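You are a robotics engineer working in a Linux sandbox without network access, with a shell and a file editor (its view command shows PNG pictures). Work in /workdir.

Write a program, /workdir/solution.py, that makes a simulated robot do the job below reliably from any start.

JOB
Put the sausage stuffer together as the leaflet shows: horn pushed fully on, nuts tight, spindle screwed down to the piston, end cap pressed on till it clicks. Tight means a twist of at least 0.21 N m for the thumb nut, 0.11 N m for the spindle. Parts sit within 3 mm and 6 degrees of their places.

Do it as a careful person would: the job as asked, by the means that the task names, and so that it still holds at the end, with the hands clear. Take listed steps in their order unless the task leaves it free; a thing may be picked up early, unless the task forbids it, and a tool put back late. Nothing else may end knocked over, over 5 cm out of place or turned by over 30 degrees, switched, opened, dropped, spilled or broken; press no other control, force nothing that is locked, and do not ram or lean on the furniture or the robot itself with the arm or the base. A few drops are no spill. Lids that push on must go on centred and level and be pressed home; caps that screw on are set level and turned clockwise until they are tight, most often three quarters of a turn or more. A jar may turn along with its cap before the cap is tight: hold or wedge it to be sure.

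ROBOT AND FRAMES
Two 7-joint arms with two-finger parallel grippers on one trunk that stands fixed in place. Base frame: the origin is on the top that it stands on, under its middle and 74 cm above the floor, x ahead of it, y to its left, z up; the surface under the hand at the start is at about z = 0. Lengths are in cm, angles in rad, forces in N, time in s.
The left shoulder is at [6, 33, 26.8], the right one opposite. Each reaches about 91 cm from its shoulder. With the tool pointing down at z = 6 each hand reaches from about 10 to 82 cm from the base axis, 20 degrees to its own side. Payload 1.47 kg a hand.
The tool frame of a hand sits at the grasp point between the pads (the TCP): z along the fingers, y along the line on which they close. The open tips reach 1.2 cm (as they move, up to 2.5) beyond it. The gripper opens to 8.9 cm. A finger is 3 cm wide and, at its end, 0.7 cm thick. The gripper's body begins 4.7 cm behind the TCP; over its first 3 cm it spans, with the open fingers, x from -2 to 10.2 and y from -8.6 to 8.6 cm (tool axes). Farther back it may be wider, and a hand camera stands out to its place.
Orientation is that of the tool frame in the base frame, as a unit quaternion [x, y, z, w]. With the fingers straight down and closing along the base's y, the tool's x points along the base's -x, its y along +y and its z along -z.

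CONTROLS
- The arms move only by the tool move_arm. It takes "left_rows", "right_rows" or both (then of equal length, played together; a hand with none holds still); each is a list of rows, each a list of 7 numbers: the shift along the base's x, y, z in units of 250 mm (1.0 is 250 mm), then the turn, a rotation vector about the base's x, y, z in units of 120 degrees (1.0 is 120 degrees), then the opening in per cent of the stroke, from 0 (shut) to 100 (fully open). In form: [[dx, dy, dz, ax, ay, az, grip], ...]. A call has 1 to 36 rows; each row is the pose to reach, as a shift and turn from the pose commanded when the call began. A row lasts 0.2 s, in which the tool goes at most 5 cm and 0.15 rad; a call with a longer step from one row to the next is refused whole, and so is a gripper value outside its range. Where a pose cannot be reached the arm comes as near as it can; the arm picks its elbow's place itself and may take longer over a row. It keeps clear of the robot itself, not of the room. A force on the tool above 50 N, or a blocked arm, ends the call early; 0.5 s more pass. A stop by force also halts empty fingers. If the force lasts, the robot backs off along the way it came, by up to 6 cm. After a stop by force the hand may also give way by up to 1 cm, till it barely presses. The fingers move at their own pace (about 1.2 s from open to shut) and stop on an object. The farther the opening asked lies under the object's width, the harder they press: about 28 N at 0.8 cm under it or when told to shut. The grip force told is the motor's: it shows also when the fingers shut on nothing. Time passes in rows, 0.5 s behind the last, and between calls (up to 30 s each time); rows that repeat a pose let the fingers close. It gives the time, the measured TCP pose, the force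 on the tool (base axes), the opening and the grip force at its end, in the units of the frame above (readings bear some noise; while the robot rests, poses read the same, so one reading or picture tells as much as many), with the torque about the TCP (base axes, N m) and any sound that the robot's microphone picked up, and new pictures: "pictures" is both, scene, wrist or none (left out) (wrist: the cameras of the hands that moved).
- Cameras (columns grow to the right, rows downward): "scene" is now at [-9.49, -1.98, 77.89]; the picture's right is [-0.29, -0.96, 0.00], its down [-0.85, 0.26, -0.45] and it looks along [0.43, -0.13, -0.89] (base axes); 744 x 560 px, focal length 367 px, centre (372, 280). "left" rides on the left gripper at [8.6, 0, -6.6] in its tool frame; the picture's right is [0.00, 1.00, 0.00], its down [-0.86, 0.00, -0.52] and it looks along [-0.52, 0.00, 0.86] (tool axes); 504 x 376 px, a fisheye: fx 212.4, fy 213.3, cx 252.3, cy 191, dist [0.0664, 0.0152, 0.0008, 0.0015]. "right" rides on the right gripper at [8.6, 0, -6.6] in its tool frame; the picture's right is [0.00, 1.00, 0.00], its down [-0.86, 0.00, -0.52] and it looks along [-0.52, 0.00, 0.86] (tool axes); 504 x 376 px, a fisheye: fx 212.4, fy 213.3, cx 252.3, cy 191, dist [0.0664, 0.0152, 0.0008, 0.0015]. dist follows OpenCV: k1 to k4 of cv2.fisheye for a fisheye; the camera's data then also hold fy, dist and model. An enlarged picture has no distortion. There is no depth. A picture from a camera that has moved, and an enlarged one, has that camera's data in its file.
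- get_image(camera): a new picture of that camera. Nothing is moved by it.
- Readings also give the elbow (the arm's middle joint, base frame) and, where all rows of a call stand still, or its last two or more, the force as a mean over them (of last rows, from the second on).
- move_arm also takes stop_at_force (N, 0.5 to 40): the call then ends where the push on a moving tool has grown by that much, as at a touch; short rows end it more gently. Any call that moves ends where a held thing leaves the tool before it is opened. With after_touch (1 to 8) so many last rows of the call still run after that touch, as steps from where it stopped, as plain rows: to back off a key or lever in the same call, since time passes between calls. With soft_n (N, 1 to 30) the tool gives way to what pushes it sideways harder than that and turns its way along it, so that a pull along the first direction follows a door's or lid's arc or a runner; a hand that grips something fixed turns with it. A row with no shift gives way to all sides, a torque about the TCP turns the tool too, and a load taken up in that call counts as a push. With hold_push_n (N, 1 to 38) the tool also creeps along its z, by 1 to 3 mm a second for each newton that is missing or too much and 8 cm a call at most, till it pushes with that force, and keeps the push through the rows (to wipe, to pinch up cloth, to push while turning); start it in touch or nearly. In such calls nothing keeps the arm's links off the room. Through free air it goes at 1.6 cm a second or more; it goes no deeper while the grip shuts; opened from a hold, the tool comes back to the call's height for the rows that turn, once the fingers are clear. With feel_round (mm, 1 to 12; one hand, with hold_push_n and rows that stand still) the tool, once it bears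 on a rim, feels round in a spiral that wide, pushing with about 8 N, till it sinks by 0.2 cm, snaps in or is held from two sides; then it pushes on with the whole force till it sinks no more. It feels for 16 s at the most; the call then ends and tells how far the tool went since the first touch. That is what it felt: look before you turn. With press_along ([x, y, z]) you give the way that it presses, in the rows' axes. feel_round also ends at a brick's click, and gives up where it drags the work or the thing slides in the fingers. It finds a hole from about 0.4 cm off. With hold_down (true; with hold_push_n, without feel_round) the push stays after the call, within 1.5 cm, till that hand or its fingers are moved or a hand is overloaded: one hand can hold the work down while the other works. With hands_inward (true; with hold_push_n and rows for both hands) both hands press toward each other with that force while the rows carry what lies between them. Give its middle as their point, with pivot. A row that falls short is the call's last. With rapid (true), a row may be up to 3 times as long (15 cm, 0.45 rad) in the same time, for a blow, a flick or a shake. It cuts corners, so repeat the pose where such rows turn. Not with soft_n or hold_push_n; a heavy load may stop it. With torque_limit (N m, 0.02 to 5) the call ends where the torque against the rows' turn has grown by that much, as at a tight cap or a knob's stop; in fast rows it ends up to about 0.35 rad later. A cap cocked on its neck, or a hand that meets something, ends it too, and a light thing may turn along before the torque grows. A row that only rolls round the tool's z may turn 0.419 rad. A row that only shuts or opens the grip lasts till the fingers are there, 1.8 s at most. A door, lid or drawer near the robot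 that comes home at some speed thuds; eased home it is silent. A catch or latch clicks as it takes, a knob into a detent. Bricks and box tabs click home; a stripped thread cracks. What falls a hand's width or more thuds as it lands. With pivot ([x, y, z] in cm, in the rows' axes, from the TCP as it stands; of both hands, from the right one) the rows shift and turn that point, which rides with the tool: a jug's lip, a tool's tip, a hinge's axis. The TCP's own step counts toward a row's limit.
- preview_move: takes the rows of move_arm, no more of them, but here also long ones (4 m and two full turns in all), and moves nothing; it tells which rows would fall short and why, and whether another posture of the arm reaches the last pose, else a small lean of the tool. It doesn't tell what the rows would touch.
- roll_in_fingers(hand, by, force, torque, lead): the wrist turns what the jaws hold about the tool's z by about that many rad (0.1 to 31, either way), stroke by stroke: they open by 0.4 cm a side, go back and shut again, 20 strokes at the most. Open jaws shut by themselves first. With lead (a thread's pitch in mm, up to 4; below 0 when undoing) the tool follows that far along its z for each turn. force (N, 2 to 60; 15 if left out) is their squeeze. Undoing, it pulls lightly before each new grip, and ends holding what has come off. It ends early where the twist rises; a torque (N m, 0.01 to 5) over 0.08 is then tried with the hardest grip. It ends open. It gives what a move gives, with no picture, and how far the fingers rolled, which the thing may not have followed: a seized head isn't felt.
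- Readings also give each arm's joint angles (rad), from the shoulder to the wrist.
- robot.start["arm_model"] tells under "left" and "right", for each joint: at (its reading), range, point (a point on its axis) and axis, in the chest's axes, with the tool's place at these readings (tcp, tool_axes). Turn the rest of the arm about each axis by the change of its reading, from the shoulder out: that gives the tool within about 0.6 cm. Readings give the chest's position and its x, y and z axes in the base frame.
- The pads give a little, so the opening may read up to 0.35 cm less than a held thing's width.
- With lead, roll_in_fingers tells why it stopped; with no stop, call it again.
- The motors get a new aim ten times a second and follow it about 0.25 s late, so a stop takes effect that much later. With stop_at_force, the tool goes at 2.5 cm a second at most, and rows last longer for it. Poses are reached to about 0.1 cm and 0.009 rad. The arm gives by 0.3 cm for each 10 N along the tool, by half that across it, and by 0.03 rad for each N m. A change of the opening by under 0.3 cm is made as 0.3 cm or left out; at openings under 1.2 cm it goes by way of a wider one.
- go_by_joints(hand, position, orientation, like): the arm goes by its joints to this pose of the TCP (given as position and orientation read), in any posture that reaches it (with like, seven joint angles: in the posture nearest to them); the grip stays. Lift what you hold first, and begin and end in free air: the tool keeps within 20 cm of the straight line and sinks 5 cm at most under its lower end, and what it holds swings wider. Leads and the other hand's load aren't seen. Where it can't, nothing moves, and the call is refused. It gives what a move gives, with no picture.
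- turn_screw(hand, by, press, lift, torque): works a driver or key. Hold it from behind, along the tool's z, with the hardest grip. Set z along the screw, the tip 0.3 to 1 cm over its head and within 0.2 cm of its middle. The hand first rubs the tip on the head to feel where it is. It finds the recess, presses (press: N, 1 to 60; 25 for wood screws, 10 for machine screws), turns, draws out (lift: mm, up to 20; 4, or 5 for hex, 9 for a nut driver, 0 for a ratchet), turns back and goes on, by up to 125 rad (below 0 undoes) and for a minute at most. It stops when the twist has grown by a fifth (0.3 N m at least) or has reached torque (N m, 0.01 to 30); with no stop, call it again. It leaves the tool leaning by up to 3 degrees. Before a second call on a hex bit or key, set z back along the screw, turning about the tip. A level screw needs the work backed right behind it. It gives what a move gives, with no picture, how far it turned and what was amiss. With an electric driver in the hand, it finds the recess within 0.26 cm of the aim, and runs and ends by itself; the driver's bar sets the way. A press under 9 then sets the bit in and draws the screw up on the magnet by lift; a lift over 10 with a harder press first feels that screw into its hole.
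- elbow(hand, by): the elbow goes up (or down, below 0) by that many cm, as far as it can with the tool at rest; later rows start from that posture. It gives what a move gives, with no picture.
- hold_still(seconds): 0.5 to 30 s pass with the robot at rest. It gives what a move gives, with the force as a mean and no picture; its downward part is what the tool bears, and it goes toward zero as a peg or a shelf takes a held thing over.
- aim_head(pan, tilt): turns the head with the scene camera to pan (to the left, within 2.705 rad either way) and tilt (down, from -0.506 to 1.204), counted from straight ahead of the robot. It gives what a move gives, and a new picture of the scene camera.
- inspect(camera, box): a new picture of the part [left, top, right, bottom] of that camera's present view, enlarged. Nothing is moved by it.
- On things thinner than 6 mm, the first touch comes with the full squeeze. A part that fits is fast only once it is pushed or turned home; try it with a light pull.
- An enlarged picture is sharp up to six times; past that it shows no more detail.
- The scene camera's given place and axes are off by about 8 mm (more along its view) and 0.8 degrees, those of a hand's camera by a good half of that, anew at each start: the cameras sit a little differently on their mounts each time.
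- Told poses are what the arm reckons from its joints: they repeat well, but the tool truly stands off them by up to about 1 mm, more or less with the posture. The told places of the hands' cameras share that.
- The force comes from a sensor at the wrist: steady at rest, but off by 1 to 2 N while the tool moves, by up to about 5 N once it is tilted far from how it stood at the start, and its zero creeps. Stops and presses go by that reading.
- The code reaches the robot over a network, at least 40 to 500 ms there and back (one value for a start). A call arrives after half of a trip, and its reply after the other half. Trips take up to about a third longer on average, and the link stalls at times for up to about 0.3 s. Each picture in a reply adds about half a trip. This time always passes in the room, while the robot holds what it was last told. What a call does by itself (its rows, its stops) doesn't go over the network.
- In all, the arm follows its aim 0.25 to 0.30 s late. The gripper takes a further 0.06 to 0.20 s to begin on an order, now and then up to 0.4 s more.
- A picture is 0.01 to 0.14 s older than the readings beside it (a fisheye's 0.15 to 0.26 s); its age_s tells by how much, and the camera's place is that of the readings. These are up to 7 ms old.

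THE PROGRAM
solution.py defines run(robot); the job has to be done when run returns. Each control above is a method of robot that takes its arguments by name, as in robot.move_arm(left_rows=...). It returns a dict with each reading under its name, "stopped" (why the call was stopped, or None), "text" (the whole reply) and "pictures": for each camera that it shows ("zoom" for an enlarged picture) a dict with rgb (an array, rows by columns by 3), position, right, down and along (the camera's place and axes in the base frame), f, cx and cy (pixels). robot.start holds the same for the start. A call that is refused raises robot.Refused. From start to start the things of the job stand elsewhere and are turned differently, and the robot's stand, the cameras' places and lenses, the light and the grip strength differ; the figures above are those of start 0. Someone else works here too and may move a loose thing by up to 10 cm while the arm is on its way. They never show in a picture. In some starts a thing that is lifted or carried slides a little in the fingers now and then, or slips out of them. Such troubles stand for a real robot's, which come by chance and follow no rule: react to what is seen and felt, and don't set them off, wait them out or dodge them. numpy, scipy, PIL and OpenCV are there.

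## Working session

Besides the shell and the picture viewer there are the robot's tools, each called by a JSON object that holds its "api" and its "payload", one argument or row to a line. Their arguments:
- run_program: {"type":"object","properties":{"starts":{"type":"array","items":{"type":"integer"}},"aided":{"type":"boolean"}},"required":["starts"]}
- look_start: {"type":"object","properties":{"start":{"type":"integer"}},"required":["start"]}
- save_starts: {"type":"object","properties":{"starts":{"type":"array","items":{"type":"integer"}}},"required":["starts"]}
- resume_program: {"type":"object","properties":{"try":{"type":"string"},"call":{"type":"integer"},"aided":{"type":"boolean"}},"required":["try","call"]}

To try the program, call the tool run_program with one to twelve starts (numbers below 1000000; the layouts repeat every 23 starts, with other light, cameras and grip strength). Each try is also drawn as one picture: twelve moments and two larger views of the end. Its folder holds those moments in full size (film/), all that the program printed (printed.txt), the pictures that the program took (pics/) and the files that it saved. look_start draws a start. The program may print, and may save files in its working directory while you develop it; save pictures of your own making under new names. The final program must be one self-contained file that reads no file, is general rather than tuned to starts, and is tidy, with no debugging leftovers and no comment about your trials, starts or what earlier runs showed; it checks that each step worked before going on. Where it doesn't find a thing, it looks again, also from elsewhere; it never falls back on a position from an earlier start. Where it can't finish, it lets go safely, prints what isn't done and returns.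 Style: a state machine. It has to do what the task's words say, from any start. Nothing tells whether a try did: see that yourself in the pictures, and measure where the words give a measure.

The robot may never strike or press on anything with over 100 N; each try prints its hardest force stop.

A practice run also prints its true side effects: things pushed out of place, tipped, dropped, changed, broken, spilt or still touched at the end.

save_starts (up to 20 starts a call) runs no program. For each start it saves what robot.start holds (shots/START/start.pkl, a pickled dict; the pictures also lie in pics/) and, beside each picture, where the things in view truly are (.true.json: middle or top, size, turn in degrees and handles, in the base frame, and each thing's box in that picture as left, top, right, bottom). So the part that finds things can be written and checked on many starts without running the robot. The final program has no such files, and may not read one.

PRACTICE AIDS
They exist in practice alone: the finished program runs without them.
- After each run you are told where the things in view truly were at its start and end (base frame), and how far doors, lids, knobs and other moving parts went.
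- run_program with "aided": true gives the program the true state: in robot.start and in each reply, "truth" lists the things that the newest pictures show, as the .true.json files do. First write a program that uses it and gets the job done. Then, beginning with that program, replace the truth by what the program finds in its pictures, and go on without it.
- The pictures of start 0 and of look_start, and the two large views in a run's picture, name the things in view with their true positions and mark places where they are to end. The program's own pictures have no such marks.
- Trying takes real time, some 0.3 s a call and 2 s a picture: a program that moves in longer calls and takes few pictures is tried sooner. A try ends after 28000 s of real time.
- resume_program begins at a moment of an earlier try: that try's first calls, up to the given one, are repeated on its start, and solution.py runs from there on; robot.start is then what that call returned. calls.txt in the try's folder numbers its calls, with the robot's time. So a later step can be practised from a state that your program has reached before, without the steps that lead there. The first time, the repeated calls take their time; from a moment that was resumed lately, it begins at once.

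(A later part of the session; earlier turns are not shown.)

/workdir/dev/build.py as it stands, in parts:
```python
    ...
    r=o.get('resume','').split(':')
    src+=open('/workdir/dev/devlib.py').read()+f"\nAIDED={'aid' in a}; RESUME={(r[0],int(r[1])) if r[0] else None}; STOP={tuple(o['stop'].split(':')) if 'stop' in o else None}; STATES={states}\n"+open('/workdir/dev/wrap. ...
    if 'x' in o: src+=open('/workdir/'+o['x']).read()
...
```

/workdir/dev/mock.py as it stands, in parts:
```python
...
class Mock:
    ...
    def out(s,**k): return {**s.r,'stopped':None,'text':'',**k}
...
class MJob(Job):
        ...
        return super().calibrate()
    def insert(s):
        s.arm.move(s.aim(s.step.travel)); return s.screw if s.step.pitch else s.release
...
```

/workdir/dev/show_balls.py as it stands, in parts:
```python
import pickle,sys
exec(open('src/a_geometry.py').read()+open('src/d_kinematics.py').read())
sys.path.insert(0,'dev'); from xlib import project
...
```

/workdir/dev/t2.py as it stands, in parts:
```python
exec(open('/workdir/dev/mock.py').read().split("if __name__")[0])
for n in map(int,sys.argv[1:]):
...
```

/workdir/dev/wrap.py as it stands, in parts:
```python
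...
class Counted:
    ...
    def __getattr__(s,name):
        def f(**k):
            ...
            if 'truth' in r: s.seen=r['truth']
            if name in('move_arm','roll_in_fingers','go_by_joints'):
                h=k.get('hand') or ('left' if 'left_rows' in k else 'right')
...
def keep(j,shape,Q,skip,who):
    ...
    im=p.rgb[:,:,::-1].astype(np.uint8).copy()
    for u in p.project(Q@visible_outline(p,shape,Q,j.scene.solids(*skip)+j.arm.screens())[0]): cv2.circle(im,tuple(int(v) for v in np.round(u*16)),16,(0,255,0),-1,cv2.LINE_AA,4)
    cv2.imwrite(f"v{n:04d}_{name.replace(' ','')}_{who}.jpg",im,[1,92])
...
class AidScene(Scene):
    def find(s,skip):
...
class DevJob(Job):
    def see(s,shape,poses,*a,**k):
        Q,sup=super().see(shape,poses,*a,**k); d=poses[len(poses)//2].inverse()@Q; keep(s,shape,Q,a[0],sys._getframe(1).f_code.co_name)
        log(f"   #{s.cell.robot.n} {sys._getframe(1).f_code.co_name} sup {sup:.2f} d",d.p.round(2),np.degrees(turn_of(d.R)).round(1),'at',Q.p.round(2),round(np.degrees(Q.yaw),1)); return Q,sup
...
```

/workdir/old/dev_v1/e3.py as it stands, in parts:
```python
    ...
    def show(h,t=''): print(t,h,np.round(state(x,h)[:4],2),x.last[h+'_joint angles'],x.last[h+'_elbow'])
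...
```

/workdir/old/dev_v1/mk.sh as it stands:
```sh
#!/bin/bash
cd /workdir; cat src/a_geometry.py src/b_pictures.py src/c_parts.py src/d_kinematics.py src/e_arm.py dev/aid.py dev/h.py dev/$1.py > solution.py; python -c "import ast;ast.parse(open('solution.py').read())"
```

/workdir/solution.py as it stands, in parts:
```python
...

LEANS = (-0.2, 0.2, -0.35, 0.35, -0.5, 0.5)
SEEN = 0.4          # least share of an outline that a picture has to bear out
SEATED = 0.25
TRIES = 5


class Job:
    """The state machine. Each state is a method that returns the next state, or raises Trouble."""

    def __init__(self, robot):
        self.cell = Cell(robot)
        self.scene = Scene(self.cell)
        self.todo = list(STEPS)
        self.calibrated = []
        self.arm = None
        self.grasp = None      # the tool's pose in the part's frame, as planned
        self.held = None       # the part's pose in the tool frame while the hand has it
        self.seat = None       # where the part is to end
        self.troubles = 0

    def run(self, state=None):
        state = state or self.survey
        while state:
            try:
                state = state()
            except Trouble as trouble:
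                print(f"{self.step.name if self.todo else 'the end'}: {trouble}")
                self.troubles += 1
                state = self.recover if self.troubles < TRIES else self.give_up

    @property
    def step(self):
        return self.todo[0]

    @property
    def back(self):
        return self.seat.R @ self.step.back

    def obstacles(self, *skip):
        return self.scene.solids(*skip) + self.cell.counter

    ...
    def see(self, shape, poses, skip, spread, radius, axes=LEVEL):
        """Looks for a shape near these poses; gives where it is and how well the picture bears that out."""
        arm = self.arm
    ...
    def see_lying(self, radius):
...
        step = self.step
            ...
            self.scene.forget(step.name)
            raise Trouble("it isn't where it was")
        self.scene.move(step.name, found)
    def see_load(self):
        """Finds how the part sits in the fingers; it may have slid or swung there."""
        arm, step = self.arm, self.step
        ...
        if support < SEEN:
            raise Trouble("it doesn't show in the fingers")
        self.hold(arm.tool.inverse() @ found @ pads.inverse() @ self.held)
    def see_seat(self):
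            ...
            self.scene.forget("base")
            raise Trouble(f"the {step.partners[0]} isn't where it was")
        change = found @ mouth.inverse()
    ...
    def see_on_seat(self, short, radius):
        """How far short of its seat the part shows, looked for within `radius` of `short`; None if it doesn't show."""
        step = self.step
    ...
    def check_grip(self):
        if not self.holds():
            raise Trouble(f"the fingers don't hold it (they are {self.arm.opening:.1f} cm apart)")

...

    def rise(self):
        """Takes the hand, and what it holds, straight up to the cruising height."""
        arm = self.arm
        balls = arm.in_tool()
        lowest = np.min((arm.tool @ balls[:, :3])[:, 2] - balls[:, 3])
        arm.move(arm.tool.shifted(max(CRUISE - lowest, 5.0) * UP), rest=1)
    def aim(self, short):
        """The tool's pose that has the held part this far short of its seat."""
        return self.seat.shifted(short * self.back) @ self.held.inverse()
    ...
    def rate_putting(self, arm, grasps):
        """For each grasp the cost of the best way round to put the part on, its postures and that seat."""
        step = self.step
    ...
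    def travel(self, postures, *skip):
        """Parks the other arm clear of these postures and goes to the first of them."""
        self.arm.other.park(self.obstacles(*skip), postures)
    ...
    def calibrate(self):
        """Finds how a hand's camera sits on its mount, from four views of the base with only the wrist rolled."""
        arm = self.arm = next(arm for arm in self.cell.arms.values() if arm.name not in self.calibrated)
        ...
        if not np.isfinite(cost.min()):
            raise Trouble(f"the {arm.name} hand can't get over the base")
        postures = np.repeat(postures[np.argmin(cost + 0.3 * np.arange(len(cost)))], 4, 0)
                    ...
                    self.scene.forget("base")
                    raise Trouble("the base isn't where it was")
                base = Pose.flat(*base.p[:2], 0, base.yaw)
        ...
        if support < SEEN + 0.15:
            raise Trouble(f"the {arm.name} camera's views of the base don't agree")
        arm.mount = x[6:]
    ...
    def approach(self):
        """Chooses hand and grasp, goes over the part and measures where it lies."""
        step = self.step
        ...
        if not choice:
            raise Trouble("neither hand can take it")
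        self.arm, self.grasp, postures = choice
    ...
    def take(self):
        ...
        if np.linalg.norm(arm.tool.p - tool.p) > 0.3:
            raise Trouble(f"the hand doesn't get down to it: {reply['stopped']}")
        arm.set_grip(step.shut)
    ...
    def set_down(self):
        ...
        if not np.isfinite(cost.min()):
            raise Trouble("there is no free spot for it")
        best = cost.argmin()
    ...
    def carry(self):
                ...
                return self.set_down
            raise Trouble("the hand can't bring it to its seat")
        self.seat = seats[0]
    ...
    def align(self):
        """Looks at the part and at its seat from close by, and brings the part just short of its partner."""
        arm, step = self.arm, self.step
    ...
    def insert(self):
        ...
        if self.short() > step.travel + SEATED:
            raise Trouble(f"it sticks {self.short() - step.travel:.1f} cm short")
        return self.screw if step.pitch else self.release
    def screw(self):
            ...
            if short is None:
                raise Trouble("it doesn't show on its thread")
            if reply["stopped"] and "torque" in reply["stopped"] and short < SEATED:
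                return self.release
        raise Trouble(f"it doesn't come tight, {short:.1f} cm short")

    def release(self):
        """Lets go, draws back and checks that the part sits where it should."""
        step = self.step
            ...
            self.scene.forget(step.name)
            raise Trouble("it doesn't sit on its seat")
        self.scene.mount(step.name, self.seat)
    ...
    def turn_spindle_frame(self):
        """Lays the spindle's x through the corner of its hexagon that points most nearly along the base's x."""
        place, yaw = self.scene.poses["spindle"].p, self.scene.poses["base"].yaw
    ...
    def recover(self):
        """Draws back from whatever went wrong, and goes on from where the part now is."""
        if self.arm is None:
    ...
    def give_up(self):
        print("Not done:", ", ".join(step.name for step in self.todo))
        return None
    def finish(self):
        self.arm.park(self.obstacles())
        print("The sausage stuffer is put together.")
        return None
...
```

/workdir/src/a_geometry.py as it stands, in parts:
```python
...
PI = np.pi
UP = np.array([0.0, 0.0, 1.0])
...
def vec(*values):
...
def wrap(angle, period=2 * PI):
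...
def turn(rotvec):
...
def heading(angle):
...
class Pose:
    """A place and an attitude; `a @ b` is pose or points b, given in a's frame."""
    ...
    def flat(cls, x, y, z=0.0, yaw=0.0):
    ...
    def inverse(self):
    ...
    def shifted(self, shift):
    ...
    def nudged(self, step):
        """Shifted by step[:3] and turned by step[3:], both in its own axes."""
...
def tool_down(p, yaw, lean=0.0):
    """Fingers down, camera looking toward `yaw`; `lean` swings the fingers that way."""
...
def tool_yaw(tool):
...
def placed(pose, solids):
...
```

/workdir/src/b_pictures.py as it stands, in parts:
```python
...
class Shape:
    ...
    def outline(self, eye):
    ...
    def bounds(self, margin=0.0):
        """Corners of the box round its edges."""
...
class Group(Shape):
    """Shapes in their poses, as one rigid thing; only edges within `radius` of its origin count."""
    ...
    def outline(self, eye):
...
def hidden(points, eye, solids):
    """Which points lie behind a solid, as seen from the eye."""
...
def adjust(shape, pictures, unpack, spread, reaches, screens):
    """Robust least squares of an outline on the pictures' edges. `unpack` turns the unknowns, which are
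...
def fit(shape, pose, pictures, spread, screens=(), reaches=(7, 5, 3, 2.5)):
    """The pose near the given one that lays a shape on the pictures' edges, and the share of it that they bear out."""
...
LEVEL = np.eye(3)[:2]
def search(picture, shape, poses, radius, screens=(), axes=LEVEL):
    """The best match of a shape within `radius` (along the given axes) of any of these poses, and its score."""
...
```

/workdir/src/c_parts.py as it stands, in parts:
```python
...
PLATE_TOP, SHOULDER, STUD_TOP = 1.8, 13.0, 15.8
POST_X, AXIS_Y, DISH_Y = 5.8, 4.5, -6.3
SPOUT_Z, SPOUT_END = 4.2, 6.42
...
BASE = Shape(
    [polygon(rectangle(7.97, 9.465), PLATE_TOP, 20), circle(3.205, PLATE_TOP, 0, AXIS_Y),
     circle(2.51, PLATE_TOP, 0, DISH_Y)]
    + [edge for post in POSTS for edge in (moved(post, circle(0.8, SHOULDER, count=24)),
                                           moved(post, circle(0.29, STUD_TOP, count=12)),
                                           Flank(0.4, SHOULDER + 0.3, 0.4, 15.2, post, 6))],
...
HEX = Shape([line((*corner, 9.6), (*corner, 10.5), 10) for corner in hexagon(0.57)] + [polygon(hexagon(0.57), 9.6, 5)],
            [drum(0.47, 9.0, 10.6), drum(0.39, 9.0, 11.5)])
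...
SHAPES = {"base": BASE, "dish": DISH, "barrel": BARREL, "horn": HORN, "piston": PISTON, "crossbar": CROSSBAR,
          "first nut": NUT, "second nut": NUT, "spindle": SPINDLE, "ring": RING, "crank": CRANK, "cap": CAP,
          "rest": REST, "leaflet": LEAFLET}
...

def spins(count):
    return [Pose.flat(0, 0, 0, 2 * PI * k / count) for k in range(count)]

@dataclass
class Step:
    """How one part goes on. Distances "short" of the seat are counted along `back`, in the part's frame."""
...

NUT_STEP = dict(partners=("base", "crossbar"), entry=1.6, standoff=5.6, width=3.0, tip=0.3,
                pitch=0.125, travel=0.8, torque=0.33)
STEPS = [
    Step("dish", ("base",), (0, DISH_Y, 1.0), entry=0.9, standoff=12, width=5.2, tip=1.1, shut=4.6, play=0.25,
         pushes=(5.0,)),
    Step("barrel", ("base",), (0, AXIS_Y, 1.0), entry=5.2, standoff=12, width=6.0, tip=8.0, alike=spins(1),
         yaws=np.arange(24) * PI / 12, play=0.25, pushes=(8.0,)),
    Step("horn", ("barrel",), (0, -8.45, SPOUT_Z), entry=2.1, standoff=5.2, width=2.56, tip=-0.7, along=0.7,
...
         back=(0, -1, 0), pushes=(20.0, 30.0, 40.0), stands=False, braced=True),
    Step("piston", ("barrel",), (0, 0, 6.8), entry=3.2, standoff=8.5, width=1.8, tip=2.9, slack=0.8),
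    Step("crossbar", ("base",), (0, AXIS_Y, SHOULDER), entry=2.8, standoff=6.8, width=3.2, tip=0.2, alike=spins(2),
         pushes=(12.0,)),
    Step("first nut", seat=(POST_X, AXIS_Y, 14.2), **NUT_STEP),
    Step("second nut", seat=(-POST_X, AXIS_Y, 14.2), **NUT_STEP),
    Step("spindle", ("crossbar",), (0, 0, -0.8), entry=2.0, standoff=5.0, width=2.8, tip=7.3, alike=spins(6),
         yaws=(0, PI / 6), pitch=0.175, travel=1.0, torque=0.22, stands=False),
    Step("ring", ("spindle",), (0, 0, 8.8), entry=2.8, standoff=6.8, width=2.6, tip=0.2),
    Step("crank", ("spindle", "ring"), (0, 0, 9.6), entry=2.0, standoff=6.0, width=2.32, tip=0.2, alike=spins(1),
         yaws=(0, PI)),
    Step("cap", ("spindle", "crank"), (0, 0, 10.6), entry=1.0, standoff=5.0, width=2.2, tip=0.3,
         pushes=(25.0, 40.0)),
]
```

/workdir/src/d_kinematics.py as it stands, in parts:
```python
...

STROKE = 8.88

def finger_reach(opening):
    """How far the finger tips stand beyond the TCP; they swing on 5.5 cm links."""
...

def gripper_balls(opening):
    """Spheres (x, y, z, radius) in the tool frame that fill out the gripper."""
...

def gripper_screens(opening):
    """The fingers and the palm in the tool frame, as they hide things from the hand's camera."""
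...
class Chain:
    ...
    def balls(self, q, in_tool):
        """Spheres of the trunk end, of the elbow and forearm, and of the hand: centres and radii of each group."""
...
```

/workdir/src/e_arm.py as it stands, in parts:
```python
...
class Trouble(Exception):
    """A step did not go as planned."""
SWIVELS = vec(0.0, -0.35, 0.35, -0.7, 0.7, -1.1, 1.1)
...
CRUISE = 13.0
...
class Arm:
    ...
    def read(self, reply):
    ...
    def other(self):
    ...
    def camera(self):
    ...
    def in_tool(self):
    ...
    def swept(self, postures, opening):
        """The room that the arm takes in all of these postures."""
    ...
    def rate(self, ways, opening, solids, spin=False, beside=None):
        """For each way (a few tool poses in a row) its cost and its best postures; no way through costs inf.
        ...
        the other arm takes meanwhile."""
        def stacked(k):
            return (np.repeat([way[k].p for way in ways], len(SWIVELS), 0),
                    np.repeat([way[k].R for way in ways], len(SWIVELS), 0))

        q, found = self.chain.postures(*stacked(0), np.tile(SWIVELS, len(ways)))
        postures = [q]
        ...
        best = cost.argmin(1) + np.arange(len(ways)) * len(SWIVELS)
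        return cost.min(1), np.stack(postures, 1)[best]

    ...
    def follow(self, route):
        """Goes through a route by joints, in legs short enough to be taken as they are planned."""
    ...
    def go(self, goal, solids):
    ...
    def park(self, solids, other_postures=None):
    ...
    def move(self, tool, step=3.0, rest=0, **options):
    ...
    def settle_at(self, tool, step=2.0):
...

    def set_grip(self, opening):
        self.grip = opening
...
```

```bash
cd /workdir; python - <<'EOF'
def sub(f,a,b):
    s=open(f).read(); assert s.count(a)==1,(f,a,s.count(a)); open(f,'w').write(s.replace(a,b,1))
def between(f,a,b,new):
    s=open(f).read(); i=s.index(a); j=s.index(b,i); open(f,'w').write(s[:i]+new+s[j:])
g='src/g_job.py'; c='src/c_parts.py'; e='src/e_arm.py'
between(c,"@dataclass\nclass Step","NUT_STEP",'''LEANS = (-0.2, 0.2, -0.35, 0.35, -0.5, 0.5)


@dataclass
class Step:
    """How one part goes on. Distances "short" of the seat are counted along `back`, in the part's frame."""
    name: str
    partners: tuple           # what it goes on; the seat is given in the frame of the first
    seat: tuple
    entry: float              # this far short it first meets its partner
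    standoff: float           # from this far short the hand looks at both
    width: float              # where it is gripped: its width, the height of the finger tips, and the place along y
    tip: float
    along: float = 0.0
    alike: list = field(default_factory=lambda: spins(12))    # turns that leave it the same
    yaws: tuple = (0.0,)      # directions from which it can be gripped, besides those turns
    leans: tuple = (0.0,)     # leans of the hand with which it can be put on
    ends: tuple = (0.0,)      # places along x where it can be picked up
    back: tuple = (0, 0, 1)
    shut: float = 0.0
    slack: float = 1.4        # how much the fingers open to let it go
    play: float = 0.0         # how far it can shift sideways in its seat
    push: float = 10.0        # the force with which it slides on
    press: float = 0.0        # and the force that drives it home, if it is a push fit
    pitch: float = 0.0        # of its thread, which takes it down the last `travel` cm
    travel: float = 0.0
    torque: float = 0.0
    lies: Pose = Pose()       # how it lies on the table, if it can
    braced: bool = False      # whether the other hand has to hold the barrel meanwhile

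    @property
    def shape(self):
        return SHAPES[self.name]

    def grasps(self, direct):
        """Tool poses in the part's frame: those that can put it on, or else all that can pick it up.
        A leaning hand takes it nearer to the pads' lower corner."""
        grasps = []
        for lean, end, yaw in product(*((self.leans, (0,)) if direct else ((0,) + LEANS, self.ends)), self.yaws):
            tips = tool_down((end, self.along, self.tip + 0.7 * abs(np.sin(lean))), yaw, lean)
            grasps += [alike @ tips @ Pose((-0.8 * np.sign(lean), 0, -finger_reach(self.width))) for alike in self.alike]
        return grasps


''')
s=open(c).read(); s=s[:s.index("STEPS = [")]+'''STEPS = [
    Step("dish", ("base",), (0, DISH_Y, 1.0), entry=0.9, standoff=12, width=5.2, tip=1.1, shut=4.6, play=0.25, push=5),
    Step("barrel", ("base",), (0, AXIS_Y, 1.0), entry=5.2, standoff=12, width=6.0, tip=8.0, alike=spins(1),
         yaws=np.arange(24) * PI / 12, play=0.25, push=8),
    Step("horn", ("barrel",), (0, -8.45, SPOUT_Z), entry=2.1, standoff=6.4, width=2.56, tip=-0.7, along=0.7,
         alike=[Pose(R=turn(vec(0, roll, 0))) for roll in (0, -0.35, 0.35, -0.6, 0.6)], yaws=(PI / 2,),
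         leans=(0, -0.2, 0.2, -0.35, 0.35), back=(0, -1, 0), push=5, press=36, braced=True,
         lies=Pose((0, 0, 1.15), turn(vec(0.092, 0, 0)))),
    Step("piston", ("barrel",), (0, 0, 6.8), entry=3.2, standoff=8.5, width=1.8, tip=2.9, slack=0.8),
    Step("crossbar", ("base",), (0, AXIS_Y, SHOULDER), entry=2.8, standoff=6.8, width=3.2, tip=0.2, alike=spins(2),
         ends=(0, -3, 3, -5.5, 5.5), push=12),
    Step("first nut", seat=(POST_X, AXIS_Y, 14.2), **NUT_STEP),
    Step("second nut", seat=(-POST_X, AXIS_Y, 14.2), **NUT_STEP),
    Step("spindle", ("crossbar",), (0, 0, -0.8), entry=2.0, standoff=5.0, width=2.8, tip=7.3, alike=spins(6),
         yaws=(0, PI / 6), leans=(0,) + LEANS, pitch=0.175, travel=1.0, torque=0.22, lies=None),
    Step("ring", ("spindle",), (0, 0, 8.8), entry=2.8, standoff=6.8, width=2.6, tip=0.2),
    Step("crank", ("spindle", "ring"), (0, 0, 9.6), entry=2.0, standoff=6.0, width=2.32, tip=0.2, alike=spins(1),
         yaws=(0, PI)),
    Step("cap", ("spindle", "crank"), (0, 0, 10.6), entry=1.0, standoff=5.0, width=2.2, tip=0.3, push=5, press=36),
]

# Closed fingers on the rear half of the barrel's rim, in the barrel's frame.
BRACES = [tool_down(2.9 * heading(side) + 10 * UP, side + skew + PI * (lean > 0), lean) @ Pose((0, 0, -finger_reach(0)))
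          for side in np.radians(np.arange(15, 166, 25)) for skew in (0, -0.6, 0.6) for lean in (0.25, 0.5, 0.75, -0.3, -0.6)]
'''
open(c,'w').write(s)
# finger_reach has to come before the steps
d='src/d_kinematics.py'; s=open(d).read(); i=s.index("STROKE = 8.88"); j=s.index("def gripper_balls")
blk=s[i:j]; open(d,'w').write(s[:i]+s[j:])
sub(c,"def spins(count):",blk+"def spins(count):")
sub(e,"""    def set_grip(self, opening):""","""    def press(self, way, force, rows=5, **options):
        \"\"\"Creeps this way until it pushes with the force.\"\"\"
        return self.cell.call("move_arm", **{f"{self.name}_rows": self.rows(self.tool, rest=rows)},
                              hold_push_n=force, press_along=way.tolist(), **options)

    def set_grip(self, opening):""")
sub(e,"""        def stacked(k):
            return (np.repeat([way[k].p for way in ways], len(SWIVELS), 0),
                    np.repeat([way[k].R for way in ways], len(SWIVELS), 0))

""","""        keys = np.array([np.r_[way[-1].p, way[-1].R.ravel()] for way in ways]).round(3) + 0.0
        _, first, same = np.unique(keys, axis=0, return_index=True, return_inverse=True)
        ways, same = [ways[i] for i in first], same.ravel()

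        def stacked(k):
            return (np.repeat([way[k].p for way in ways], len(SWIVELS), 0),
                    np.repeat([way[k].R for way in ways], len(SWIVELS), 0))

""")
sub(e,"""        return cost.min(1), np.stack(postures, 1)[best]""","""        leaning = np.array([PI - way[-1].tilt for way in ways])
        return (cost.min(1) + 6 * leaning)[same], np.stack(postures, 1)[best][same]""")
EOF
cat > src/g_job.py <<'EOF'


# ----------------------------------------------------------------------- job

SEEN = 0.4          # least share of an outline that a picture has to bear out
SEATED = 0.2
TRIES = 6


class Job:
    """The state machine. Each state is a method that returns the next state, or raises Trouble."""

    def __init__(self, robot):
        self.cell = Cell(robot)
        self.scene = Scene(self.cell)
        self.todo = list(STEPS)
        self.calibrated = []
        self.arm = None
        self.grasp = None       # the tool's pose in the part's frame
        self.direct = False     # whether that grasp can put the part on
        self.held = None        # the part's pose in the tool frame while the hand has it
        self.seat = None        # where the part is to end
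        self.engaged = False    # whether the part is on its partner
        self.bracing = False    # whether the other hand is on the barrel
        self.troubles = self.relays = 0

    def run(self, state=None):
        state = state or self.survey
        while state:
            try:
                state = state()
            except Trouble as trouble:
                print(f"{self.step.name if self.todo else 'the end'}: {trouble}")
                self.troubles += 1
                state = self.recover if self.troubles < TRIES else self.give_up

    @property
    def step(self):
        return self.todo[0]

    @property
    def back(self):
        return self.seat.R @ self.step.back

    def obstacles(self, *skip):
        return self.scene.solids(*skip) + self.cell.counter

    # ---- looking with a hand's camera

    def screens(self, *skip):
        return self.scene.solids(*skip) + self.arm.screens() + (self.arm.other.screens() if self.bracing else [])

    def see(self, shape, poses, skip, spread, radius, axes=LEVEL):
        """Looks for a shape near these poses; gives where it is and how well the picture bears that out."""
        screens, eye = self.screens(*skip), self.arm.camera.p
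        points = poses[0] @ shape.outline(poses[0].inverse() @ eye)[0]
        points = points[~hidden(points, eye, screens + placed(poses[0], shape.solids))]
        if len(points) < 6:
            return poses[0], 0.0
        margins = np.r_[0.5 * np.eye(3), (radius + 0.3) * axes]
        picture = self.arm.look((points[:, None] + np.r_[margins, -margins]).reshape(-1, 3))
        return max((fit(shape, search(picture, shape, [pose], radius, screens, axes)[0], [picture], spread, screens)
                    for pose in poses), key=lambda result: result[1])

    def see_lying(self, radius):
        """Measures where the part lies; it is lost if it doesn't show within `radius` of where it was."""
        step = self.step
        pose = self.scene.poses[step.name]
        turns = radius * vec(0, -0.03, 0.03, -0.06, 0.06, -0.09, 0.09) if len(step.alike) < 6 else (0,)
        found, support = self.see(step.shape, [Pose(pose.p, turn(yaw * UP) @ pose.R) for yaw in turns], [step.name],
                                  (0.5, 0.5, 0, 0, 0, 0.1 * (len(turns) > 1)), radius)
        if support < SEEN + 0.1:
            self.scene.forget(step.name)
            raise Trouble("it isn't where it was")
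        self.scene.move(step.name, found)

    def see_load(self):
        """Finds how the part sits in the fingers; it may have slid or swung there."""
        arm, step = self.arm, self.step
        self.check_grip()
        pads = Pose((0, 0, finger_reach(step.width) - 0.4))
        shape = Group([(step.shape, pads.inverse() @ self.held)])
        found, support = self.see(shape, [arm.tool @ pads], [step.name], (0.2, 0.1, 0.02, 0.005, 0.03, 0.03),
                                  0.15, arm.tool.R.T[2:])
        if support < SEEN + 0.2:
            poses = [arm.tool @ pads @ Pose(R=turn(vec(0, swing, 0))) for swing in (0, -0.1, 0.1, -0.2, 0.2, -0.3, 0.3)]
            slid = self.see(shape, poses, [step.name], (0.3, 0.1, 0.3, 0.005, 0.1, 0.03), 1.5, arm.tool.R.T[::2])
            if slid[1] > support + 0.15:
                found, support = slid
        if support < SEEN:
            raise Trouble("it doesn't show in the fingers")
        self.hold(arm.tool.inverse() @ found @ pads.inverse() @ self.held)

    def partners(self):
        """The partners' edges round the place where the part goes on, and that place."""
        step = self.step
        mouth = self.seat.shifted(step.entry * self.back)
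        radius = 14 if step.standoff > 10 else np.abs(step.shape.bounds()).max(0)[:2].min() + 6
        return Group([(SHAPES[name], mouth.inverse() @ self.scene.poses[name]) for name in step.partners], radius), mouth

    def see_seat(self, radius=0.5):
        """Measures the partners anew; tells whether they show."""
        shape, mouth = self.partners()
        found, support = self.see(shape, [mouth], self.step.partners, (0.3, 0.3, 0.02, 0, 0, 0.02), radius)
        if support >= SEEN:
            change = found @ mouth.inverse()
            self.seat = change @ self.seat
            for name in self.step.partners:
                self.scene.poses[name] = change @ self.scene.poses[name]
        return support >= SEEN

    def see_on_seat(self, short, radius):
        """How far short of its seat the part shows, looked for within `radius` of `short`; None if it doesn't show."""
        step = self.step
        spread = np.r_[np.maximum(0.5 * np.abs(step.back), 0.05 + step.play), 0, 0, step.play / 5]
        found, support = self.see(step.shape, [self.seat.shifted(short * self.back)], [step.name], spread,
                                  radius, self.back[None])
        if support < SEEN:
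            return None
        self.scene.poses[step.name] = found
        return (found.p - self.seat.p) @ self.back

    def best_standoff(self):
        """From how far short of the seat the held part hides the least of its partners."""
        step, (shape, mouth) = self.step, self.partners()

        def shown(short):
            tool = self.aim(short)
            eye = (tool @ self.arm.eye).nudged(self.arm.mount).p
            screens = (self.scene.solids(step.name) + placed(tool, gripper_screens(step.width))
                       + placed(tool @ self.held, step.shape.solids))
            return np.sum(~hidden(mouth @ shape.outline(mouth.inverse() @ eye)[0], eye, screens))

        return max(np.linspace(step.standoff, step.entry + 1, 6), key=shown)

    # ---- the hand and its load

    def hold(self, held):
        step = self.step
        self.held = held
        low, high = step.shape.bounds()[[0, -1]]
        lattice = np.array(list(product(*np.linspace(low, high, 3).T)))
        self.arm.load = np.c_[held @ lattice, np.full(len(lattice), 0.3)]
        self.scene.poses[step.name] = self.arm.tool @ held

    def holds(self):
        return abs(self.arm.opening - self.step.width) < 0.45 and self.arm.squeeze > 5

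    def check_grip(self):
        if not self.holds():
            raise Trouble(f"the fingers don't hold it (they are {self.arm.opening:.1f} cm apart)")

    def let_go(self):
        self.held, self.arm.load = None, np.zeros((0, 4))
        self.arm.set_grip(self.step.width + self.step.slack)

    def unbrace(self):
        if self.bracing:
            helper = self.arm.other
            helper.move(helper.tool.shifted(1.5 * UP))
            helper.move(helper.tool @ Pose((0, 0, -7)), rest=1)
            self.bracing = False

    def aim(self, short):
        """The tool's pose that has the held part this far short of its seat."""
        return self.seat.shifted(short * self.back) @ self.held.inverse()

    def short(self):
        return ((self.arm.tool @ self.held).p - self.seat.p) @ self.back

    # ---- planning

    def rate_taking(self, arm, grasps):
        tools = [self.scene.poses[self.step.name] @ grasp for grasp in grasps]
        cost, postures = arm.rate([[tool.shifted(CRUISE * UP), tool.shifted(1.2 * UP)] for tool in tools],
                                  self.step.width + 2, self.obstacles(self.step.name))
        cost[[lowest(tool, gripper_balls(self.step.width + 2)) < 0.05 for tool in tools]] = np.inf
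        return cost + [abs(grasp.p[0]) * (len(self.step.ends) > 1) for grasp in grasps], postures

    def rate_putting(self, arm, grasps):
        """For each grasp the cost of the best way round to put the part on, its postures and that seat."""
        step = self.step
        seats = [self.scene.poses[step.partners[0]] @ Pose(step.seat) @ alike for alike in step.alike]
        back = seats[0].R @ step.back
        lift = max(CRUISE - seats[0].p[2] - step.standoff * back[2] - step.shape.bounds()[0, 2], 0)
        offsets = [step.standoff * back + lift * UP, step.standoff * back, 1.2 * UP]
        cost, postures = arm.rate([[(seat @ grasp).shifted(offset) for offset in offsets]
                                   for grasp in grasps for seat in seats],
                                  step.width + step.slack, self.obstacles(step.name), spin=step.pitch > 0)
        best = cost.reshape(len(grasps), -1).argmin(1)
        rows = np.arange(len(grasps)) * len(seats) + best
        return cost[rows], postures[rows], [seats[i] for i in best]

    def rate_bracing(self, arm, postures):
        """The other hand's cheapest way to hold the barrel while `arm` is in these postures."""
        step = self.step
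        tools = [self.scene.poses["barrel"] @ brace for brace in BRACES]
        cost, holds = arm.other.rate([[tool @ Pose((0, 0, -back)) for back in (8, 4, 0)] for tool in tools],
                                     0, self.obstacles("barrel", step.name),
                                     beside=arm.swept(postures, step.width + step.slack))
        return cost.min(), holds[cost.argmin()], tools[cost.argmin()]

    def choose(self, direct):
        """The cheapest hand and grasp, and the postures that it needs; `direct`: it also has to put the part on."""
        grasps, options = self.step.grasps(direct), []
        for arm in self.cell.arms.values():
            cost, postures = self.rate_taking(arm, grasps)
            usable = np.flatnonzero(np.isfinite(cost))
            cost, postures = cost[usable], postures[usable]
            if direct and len(usable):
                more, then, _ = self.rate_putting(arm, [grasps[i] for i in usable])
                cost, postures = cost + more, np.concatenate([postures, then], 1)
            options += [(c, arm, grasps[i], q) for c, i, q in zip(cost, usable, postures)]
        least, best = np.inf, None
        for cost, arm, grasp, postures in sorted(options, key=lambda option: option[0]):
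            if direct and self.step.braced and cost + 2 < least:
                cost += self.rate_bracing(arm, postures[2:])[0] - 2
            elif best:
                break
            if cost < least:
                least, best = cost, (arm, grasp, postures)
        return best

    def travel(self, postures, *skip):
        """Parks the other arm clear of these postures and goes to the first of them."""
        self.arm.other.park(self.obstacles(*skip), postures)
        self.arm.go(postures[0], self.obstacles(*skip))

    # ---- states

    def survey(self):
        self.scene.find(self.held and self.step.name)
        return self.calibrate if len(self.calibrated) < 2 else self.carry if self.held else self.approach

    def calibrate(self):
        """Finds how a hand's camera sits on its mount, from four views of the base with only the wrist rolled."""
        arm = self.arm = next(arm for arm in self.cell.arms.values() if arm.name not in self.calibrated)
        base = self.scene.poses["base"]
        spots = [base @ vec(x, y, 22) for x, y in ((0, 4.5), (0, 0), (4, 4.5), (-4, 4.5), (0, 9), (0, -5))]
        tools = [tool_down(spot, yaw) for spot in spots for yaw in (0, PI)]
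        cost, postures = arm.rate([[tool] for tool in tools], STROKE, self.obstacles(), spin=True)
        if not np.isfinite(cost.min()):
            raise Trouble(f"the {arm.name} hand can't get over the base")
        postures = np.repeat(postures[np.argmin(cost + 0.3 * np.arange(len(cost)))], 4, 0)
        postures[:, 6] = np.linspace(2.3, -2.3, 4) * (1 if arm.q[6] > 0 else -1)
        self.travel(postures)
        pictures = []
        for posture in postures:
            arm.follow([arm.q, posture])
            self.cell.rest()
            if not pictures:
                base, support = self.see(BASE, [base @ Pose.flat(0, 0, 0, yaw) for yaw in (0, -0.04, 0.04, -0.08, 0.08)],
                                         ["base"], (1, 1, 0.5, 0.01, 0.01, 0.05), 3.0)
                if support < SEEN:
                    self.scene.forget("base")
                    raise Trouble("the base isn't where it was")
                base = Pose.flat(*base.p[:2], 0, base.yaw)
            pictures.append(arm.look(base @ BASE.outline(50 * UP)[0]))

        def unpack(x):
            return base.nudged(x[:6]), [picture.told.nudged(x[6:]) for picture in pictures]

        x, support = adjust(BASE, pictures, unpack, (1, 1, 0, 0.003, 0.003, 0.05, 0.5, 0.5, 0.7, 0.007, 0.007, 0.007),
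                            (30, 20, 14, 8, 5, 3, 2.5, 2.5), self.scene.solids("base"))
        if support < SEEN + 0.15:
            raise Trouble(f"the {arm.name} camera's views of the base don't agree")
        arm.mount = x[6:]
        base = unpack(x)[0]
        self.scene.anchor(Pose.flat(*base.p[:2], 0, base.yaw))
        self.calibrated.append(arm.name)
        return self.calibrate if len(self.calibrated) < 2 else self.approach

    def approach(self):
        """Chooses hand and grasp, goes over the part and measures where it lies."""
        step = self.step
        if self.scene.missing():
            return self.survey
        choice = self.choose(direct=True)
        self.direct = choice is not None
        if not self.direct and step.lies:
            choice = self.choose(direct=False)
        if not choice:
            raise Trouble("neither hand can take it")
        self.arm, self.grasp, postures = choice
        self.arm.set_grip(step.width + 2)
        self.travel(postures)
        self.cell.rest()
        self.see_lying(1.6)
        if not np.isfinite(self.rate_taking(self.arm, [self.grasp])[0][0]):
            raise Trouble("it lies too badly for this grasp")
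        return self.take

    def take(self):
        arm, step = self.arm, self.step
        arm.move(self.scene.poses[step.name] @ self.grasp @ Pose((0, 0, -3.5)), rest=2, stop_at_force=8)
        self.see_lying(0.5)
        self.grip_at(self.scene.poses[step.name] @ self.grasp)
        self.scene.lift(step.name)
        arm.move(arm.tool.shifted(CRUISE * UP), 2.0)
        self.check_grip()
        return self.carry if self.direct else self.set_down

    def grip_at(self, tool):
        arm, step = self.arm, self.step
        reply = arm.move(tool, 1.0, rest=1, stop_at_force=8)
        if np.linalg.norm(arm.tool.p - tool.p) > 0.3:
            raise Trouble(f"the hand doesn't get down to it: {reply['stopped']}")
        arm.set_grip(step.shut)
        self.check_grip()
        held = arm.tool.inverse() @ self.scene.poses[step.name]
        self.hold(held.shifted(-(held @ (self.grasp.p * vec(1, 0, 0) * (len(step.ends) > 1) + vec(0, step.along, 0)))[1]
                               * vec(0, 1, 0)))

    def set_down(self):
        """Lays the part on a free spot, from where it can be taken in a better way."""
        arm, step = self.arm, self.step
        self.relays += 1
        if self.relays > 3:
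            raise Trouble("no grasp brings it to its seat")
        goals = [Pose(spot) @ spin @ step.lies for spot in self.scene.free_spots(step.name) for spin in spins(8)]
        alike = min(step.alike, key=lambda alike: PI - (alike @ self.held.inverse()).tilt)
        cost, postures = arm.rate([[(goal @ alike @ self.held.inverse()).shifted(up * UP) for up in (CRUISE, 1.2)]
                                   for goal in goals], step.width + step.slack, self.obstacles(step.name))
        if not np.isfinite(cost.min()):
            raise Trouble("there is no free spot for it")
        goal = goals[cost.argmin()]
        self.travel(postures[cost.argmin()], step.name)
        self.cell.rest()
        self.see_load()
        tool = goal @ alike @ self.held.inverse()
        arm.move(tool.shifted(1.5 * UP))
        arm.move(tool.shifted(-0.5 * UP), 0.2, stop_at_force=3)
        self.let_go()
        self.scene.poses[step.name] = goal
        arm.rise()
        return self.approach

    def carry(self):
        arm, step = self.arm, self.step
        cost, postures, seats = self.rate_putting(arm, [self.held.inverse()])
        if not np.isfinite(cost[0] + (self.rate_bracing(arm, postures[0])[0] if step.braced else 0)):
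            if step.lies:
                return self.set_down
            raise Trouble("the hand can't bring it to its seat")
        self.seat = seats[0]
        self.travel(postures[0], step.name)
        return self.brace if step.braced else self.align

    def brace(self):
        """The other hand holds the barrel down, with its closed fingers on the rim."""
        helper = self.arm.other
        _, postures, tool = self.rate_bracing(self.arm, self.rate_putting(self.arm, [self.held.inverse()])[1][0])
        helper.set_grip(0)
        helper.go(postures[0], self.obstacles(self.step.name))
        self.bracing = True
        helper.move(tool.shifted(0.6 * UP), 1.0, rest=1, stop_at_force=8)
        helper.press(-UP, 25, rows=8, hold_down=True)
        if abs(helper.tool.p[2] - tool.p[2]) > 0.8 or helper.force[2] < 12:
            raise Trouble("the other hand doesn't bear on the barrel's rim")
        return self.align

    def align(self):
        """Looks at the part and at its seat from close by, and brings the part just short of its partner."""
        arm, step = self.arm, self.step
        arm.move(self.aim(step.standoff), 2.0)
        arm.move(self.aim(self.best_standoff()), 2.0, rest=2)
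        self.see_load()
        if not self.see_seat():
            self.scene.forget("base")
            raise Trouble(f"the {step.partners[0]} isn't where it was")
        arm.settle_at(self.aim(step.entry + 0.4))
        self.check_grip()
        return self.insert

    def insert(self):
        """Slides the part on, down to its seat or the start of its thread, and drives a push fit home."""
        arm, step = self.arm, self.step
        self.engaged = True
        depth = self.short() - step.travel + 0.3 + 0.03 * step.push
        arm.move(arm.tool.shifted(-depth * self.back), 0.25, rest=1, stop_at_force=step.push,
                 **({"soft_n": 1.5} if step.back[2] else {}))
        self.check_grip()
        if self.short() > (step.entry - 0.4 if step.press else step.travel + SEATED):
            arm.press(-self.back, 8, feel_round=3)
        if step.press:
            arm.press(-self.back, step.press, rows=12)
            arm.press(-self.back, 1, rows=8)
        self.cell.rest()
        self.see_load()
        if self.short() > step.travel + SEATED and not step.press:
            raise Trouble(f"it sticks {self.short() - step.travel:.1f} cm short")
        return self.screw if step.pitch else self.release

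    def screw(self):
        arm, step = self.arm, self.step
        axis = arm.tool @ (self.held @ vec(0, 0, step.tip) * vec(1, 0, 1))
        short = self.short()
        self.let_go()
        for _ in range(5):
            height = self.seat.p[2] + short + step.tip + finger_reach(step.width)
            arm.settle_at(tool_down((*axis[:2], height), tool_yaw(arm.tool)))
            before = arm.tool.p[2]
            reply = self.cell.call("roll_in_fingers", hand=arm.name, lead=10 * step.pitch, torque=step.torque,
                                   by=min(31.0, 2 * PI * (max(short, 0) + 0.15) / step.pitch))
            arm.grip = arm.opening
            self.cell.rest()
            short = self.see_on_seat(short + arm.tool.p[2] - before, 1.0)
            if short is None:
                raise Trouble("it doesn't show on its thread")
            if reply["stopped"] and "torque" in reply["stopped"] and short < SEATED:
                return self.release
        raise Trouble(f"it doesn't come tight, {short:.1f} cm short")

    def release(self):
        """Lets go, draws back and checks that the part sits where it should."""
        step = self.step
        self.let_go()
        self.arm.rise()
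        if step.braced:
            self.see_seat(1.0)
        short = self.see_on_seat(0.0, 1.2)
        if short is None or short > SEATED + step.play:
            raise Trouble("it doesn't sit on its seat")
        self.unbrace()
        self.scene.mount(step.name, self.seat)
        if step.name == "spindle":
            self.turn_spindle_frame()
        self.todo.pop(0)
        self.troubles, self.relays, self.engaged = 0, 0, False
        return self.approach if self.todo else self.finish

    def turn_spindle_frame(self):
        """Lays the spindle's x through the corner of its hexagon that points most nearly along the base's x."""
        place, yaw = self.scene.poses["spindle"].p, self.scene.poses["base"].yaw
        poses = [Pose.flat(*place, yaw + k * PI / 30) for k in (0, -1, 1, -2, 2, -3, 3, -4, 4, 5)]
        found, support = self.see(HEX, poses, ["spindle"], (0.05, 0.05, 0, 0, 0, 0.1), 0.12)
        self.scene.poses["spindle"] = Pose.flat(*place, found.yaw if support > SEEN else yaw)

    def recover(self):
        """Draws back from whatever went wrong, and goes on from where the part now is."""
        if self.arm is None:
            return self.survey
        if self.engaged and not self.held:
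            return self.give_up
        if self.held and self.holds():
            if self.seat and np.linalg.norm((self.arm.tool @ self.held).p - self.seat.p) < self.step.standoff:
                self.arm.move(self.arm.tool.shifted((self.step.standoff - self.short()) * self.back), 1.0)
            self.engaged = False
            self.unbrace()
            self.arm.rise()
            return self.survey if self.scene.missing() else self.carry
        if self.held:
            self.scene.forget(self.step.name)
        if self.arm.opening < self.step.width + 0.5:
            self.let_go()
        self.unbrace()
        self.arm.rise()
        return self.survey if len(self.calibrated) < 2 else self.approach

    def give_up(self):
        print("Not done:", ", ".join(step.name for step in self.todo))
        return None

    def finish(self):
        self.arm.park(self.obstacles())
        print("The sausage stuffer is put together.")
        return None


def run(robot):
    Job(robot).run()
EOF
python - <<'EOF'
def sub(f,a,b):
    s=open(f).read(); assert s.count(a)==1,(f,a,s.count(a)); open(f,'w').write(s.replace(a,b,1))
e='/workdir/src/e_arm.py'
sub(e,"""    def press(self, way""","""    def rise(self):
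        \"\"\"Takes the hand, and what it holds, straight up to the cruising height.\"\"\"
        self.move(self.tool.shifted(max(CRUISE - lowest(self.tool, self.in_tool()), 5.0) * UP), rest=1)

    def press(self, way""")
sub('/workdir/src/d_kinematics.py',"def gripper_screens(","""def lowest(tool, balls):
    return np.min((tool @ balls[:, :3])[:, 2] - balls[:, 3])


def gripper_screens(""")
sub('/workdir/dev/wrap.py',"j.scene.solids(*skip)+j.arm.screens()","j.screens(*skip)")
sub('/workdir/dev/wrap.py',"d=poses[len(poses)//2].inverse()@Q","d=poses[0].inverse()@Q")
sub('/workdir/dev/mock.py',"    def insert(s):","    def brace(s):\n        try: return super().brace()\n        except Trouble as e:\n            if 'bear' in str(e): return s.align\n            raise\n    def insert(s):")
EOF
export OMP_NUM_THREADS=1; (timeout 250 python dev/mock.py 0 4 18 > /tmp/a.txt &  timeout 250 python dev/mock.py 22 3 1 > /tmp/b.txt; wait); cat /tmp/a.txt /tmp/b.txt
```

```text
== 0 The sausage stuffer is put together.
   dish:r barrel:r horn:r/0.40(c3) piston:r/0.50 piston:l crossb:r first :l second:l spindl:l ring:l crank:r cap:r legs 79 cpu 12
== 4 The sausage stuffer is put together.
   dish:r barrel:r horn:l/0.40(c4) piston:l crossb:r first :l second:l spindl:l ring:l crank:l cap:r/0.50 cap:r legs 73 cpu 12
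== 18 cap: it lies too badly for this grasp
The sausage stuffer is put together.
   dish:r barrel:r horn:r/0.50(c5) horn:l/0.09 piston:l crossb:r first :r second:r spindl:r ring:r crank:r cap:r/0.50(c7) cap:r legs 94 cpu 14
== 22 dish: the right arm finds no clear route
dish: the right arm finds no clear route
dish: the right arm finds no clear route
dish: the right arm finds no clear route
dish: the right arm finds no clear route
dish: the right arm finds no clear route
Not done: dish, barrel, horn, piston, crossbar, first nut, second nut, spindle, ring, crank, cap
    legs 16 cpu 20
== 3 crossbar: the right arm finds no clear route
The sausage stuffer is put together.
   dish:r dish:l barrel:r horn:r/0.40(c3) piston:r/0.35 piston:r crossb:r/0.35(c3) first :r second:r spindl:r ring:r(c6) crank:r cap:r legs 80 cpu 15
== 1 first nut: it lies too badly for this grasp
The sausage stuffer is put together.
   dish:r barrel:r horn:r/0.40(c4) piston:l/0.35 piston:l crossb:r first :l/0.35 first :l second:r spindl:r ring:r/0.50(c8) ring:r crank:r cap:r legs 84 cpu 14
```

```bash
cd /workdir; python dev/build.py dev aid
```

```text
1609 lines
```

{"api": "run_program", "payload": {
  "starts": [4,0,1],
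  "aided": true
}}

```text
start 4: the program ran to its end; ended at 356 s after 272 calls; force stops 0; side effects: st yoke is still touched; picture: runs/024_start4/film.png
truly, at the start (base frame, cm): stuffer base middle [29.3, 4.2, 7.9], turned -93.0 degrees; drip dish middle [39.4, -23.7, 1.1], turned 152.0 degrees; stuffer barrel middle [27.7, -15.0, 5.0], turned -8.0 degrees; stuffing horn middle [34.4, 27.5, 2.7], turned -79.0 degrees; piston middle [17.9, -11.7, 2.1], turned -125.0 degrees; crossbar middle [36.3, -41.8, 0.6], turned -88.0 degrees; spacer ring middle [44.4, 37.6, 0.4], turned 20.0 degrees; crank middle [49.8, 28.9, 2.2], turned -176.0 degrees; thumb nut middle [20.6, -27.3, 0.7], turned 122.0 degrees; thumb nut middle [41.6, -9.2, 0.7], turned 101.0 degrees; spindle middle [35.6, 21.1, 6.6], turned -79.0 degrees; end cap middle [15.7, 29.2, 0.9], turned 4.0 degrees; leaflet middle [57.7, -7.5, 13.3], turned -94.0 degrees; parts rest middle [34.9, 24.5, 1.6], turned -79.0 degrees
truly, at the end (base frame, cm): stuffer base middle [29.3, 4.2, 7.9], turned -93.0 degrees; drip dish middle [23.0, 4.5, 2.1], turned -153.0 degrees; stuffer barrel middle [32.2, 4.1, 6.0], turned -94.0 degrees; stuffing horn middle [25.7, 4.5, 5.2], turned -93.0 degrees; piston middle [33.9, 3.9, 9.9], turned -124.0 degrees; crossbar middle [33.9, 4.0, 20.5], turned -93.0 degrees; spacer ring middle [44.4, 37.6, 0.4], turned 20.0 degrees; crank middle [49.8, 28.9, 2.2], turned -176.0 degrees; thumb nut middle [20.6, -27.3, 0.7], turned 122.0 degrees; thumb nut middle [41.6, -9.2, 0.7], turned 101.0 degrees; spindle middle [35.6, 21.1, 6.6], turned -79.0 degrees; end cap middle [15.7, 29.2, 0.9], turned 4.0 degrees; leaflet middle [57.7, -7.5, 13.3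], turned -94.0 degrees; parts rest middle [34.9, 24.5, 1.6], turned -79.0 degrees
dish: it isn't where it was
crossbar: the base isn't where it was
crossbar: the base isn't where it was
crossbar: the base isn't where it was
crossbar: the base isn't where it was
crossbar: the base isn't where it was
crossbar: the base isn't where it was
Not done: crossbar, first nut, second nut, spindle, ring, crank, cap
calls 272 t 355.8 real 415

start 0: the program ran to its end; ended at 187 s after 131 calls; force stops 0; side effects: st barrel is still touched; picture: runs/024_start0/film.png
truly, at the start (base frame, cm): stuffer base middle [31.3, -6.5, 7.9], turned -90.0 degrees; drip dish middle [13.7, -7.2, 1.1], turned 109.0 degrees; stuffer barrel middle [36.6, -21.2, 5.0], turned 72.0 degrees; stuffing horn middle [31.2, 13.9, 2.7], turned -96.0 degrees; piston middle [11.6, -46.2, 2.1], turned -88.0 degrees; crossbar middle [30.4, -43.6, 0.6], turned 25.0 degrees; spacer ring middle [41.1, 11.5, 0.4], turned -155.0 degrees; crank middle [24.1, 21.5, 2.2], turned 1.0 degrees; thumb nut middle [25.6, -28.1, 0.7], turned -2.0 degrees; thumb nut middle [46.5, -11.8, 0.7], turned 144.0 degrees; spindle middle [30.5, 7.4, 6.6], turned -96.0 degrees; end cap middle [39.7, 21.6, 0.9], turned 91.0 degrees; leaflet middle [60.6, -7.9, 13.3], turned -90.0 degrees; parts rest middle [30.8, 10.9, 1.6], turned -96.0 degrees
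truly, at the end (base frame, cm): stuffer base middle [31.3, -6.5, 7.9], turned -90.0 degrees; drip dish middle [25.1, -6.4, 2.1], turned 89.0 degrees; stuffer barrel middle [34.2, -6.5, 6.0], turned -91.0 degrees; stuffing horn middle [26.9, -6.5, 5.0], turned -89.0 degrees; piston middle [11.6, -46.2, 2.1], turned -88.0 degrees; crossbar middle [30.4, -43.6, 0.6], turned 25.0 degrees; spacer ring middle [41.1, 11.5, 0.4], turned -155.0 degrees; crank middle [24.1, 21.5, 2.2], turned 1.0 degrees; thumb nut middle [25.6, -28.1, 0.7], turned -2.0 degrees; thumb nut middle [46.5, -11.8, 0.7], turned 144.0 degrees; spindle middle [30.5, 7.4, 6.6], turned -96.0 degrees; end cap middle [39.7, 21.6, 0.9], turned 91.0 degrees; leaflet middle [60.6, -7.9, 13.3], turned -90.0 degrees; parts rest middle [30.8, 10.9, 1.6], turned -96.0 degrees
horn: it doesn't sit on its seat
Not done: horn, piston, crossbar, first nut, second nut, spindle, ring, crank, cap
calls 131 t 186.8 real 210

start 1: the program ran to its end; ended at 213 s after 131 calls; force stops 0; side effects: st barrel is still touched; picture: runs/024_start1/film.png
truly, at the start (base frame, cm): stuffer base middle [28.9, -17.4, 7.9], turned -93.0 degrees; drip dish middle [30.7, -53.0, 1.1], turned -72.0 degrees; stuffer barrel middle [32.2, -37.3, 5.0], turned 84.0 degrees; stuffing horn middle [37.6, 3.6, 2.7], turned -60.0 degrees; piston middle [18.4, -38.1, 2.1], turned -67.0 degrees; crossbar middle [43.3, -40.6, 0.6], turned -96.0 degrees; spacer ring middle [8.0, -4.4, 0.4], turned 166.0 degrees; crank middle [32.3, 17.2, 2.2], turned -36.0 degrees; thumb nut middle [13.1, -23.2, 0.7], turned -130.0 degrees; thumb nut middle [38.3, -52.8, 0.7], turned 148.0 degrees; spindle middle [40.8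, -2.0, 6.6], turned -60.0 degrees; end cap middle [46.7, 16.1, 0.9], turned 89.0 degrees; leaflet middle [61.2, -19.6, 13.3], turned -92.0 degrees; parts rest middle [39.0, 1.0, 1.6], turned -60.0 degrees
truly, at the end (base frame, cm): stuffer base middle [28.9, -17.4, 7.9], turned -93.0 degrees; drip dish middle [22.6, -17.2, 2.1], turned -32.0 degrees; stuffer barrel middle [31.8, -17.5, 6.0], turned -92.0 degrees; stuffing horn middle [24.0, -17.3, 4.9], turned -89.0 degrees; piston middle [18.4, -38.1, 2.1], turned -67.0 degrees; crossbar middle [43.3, -40.6, 0.6], turned -96.0 degrees; spacer ring middle [8.0, -4.4, 0.4], turned 166.0 degrees; crank middle [32.3, 17.2, 2.2], turned -36.0 degrees; thumb nut middle [13.1, -23.2, 0.7], turned -130.0 degrees; thumb nut middle [38.3, -52.8, 0.7], turned 148.0 degrees; spindle middle [40.8, -2.0, 6.6], turned -60.0 degrees; end cap middle [46.7, 16.1, 0.9], turned 89.0 degrees; leaflet middle [61.2, -19.6, 13.3], turned -92.0 degrees; parts rest middle [39.0, 1.0, 1.6], turned -60.0 degrees
horn: it doesn't sit on its seat
Not done: horn, piston, crossbar, first nut, second nut, spindle, ring, crank, cap
calls 131 t 212.8 real 259
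```

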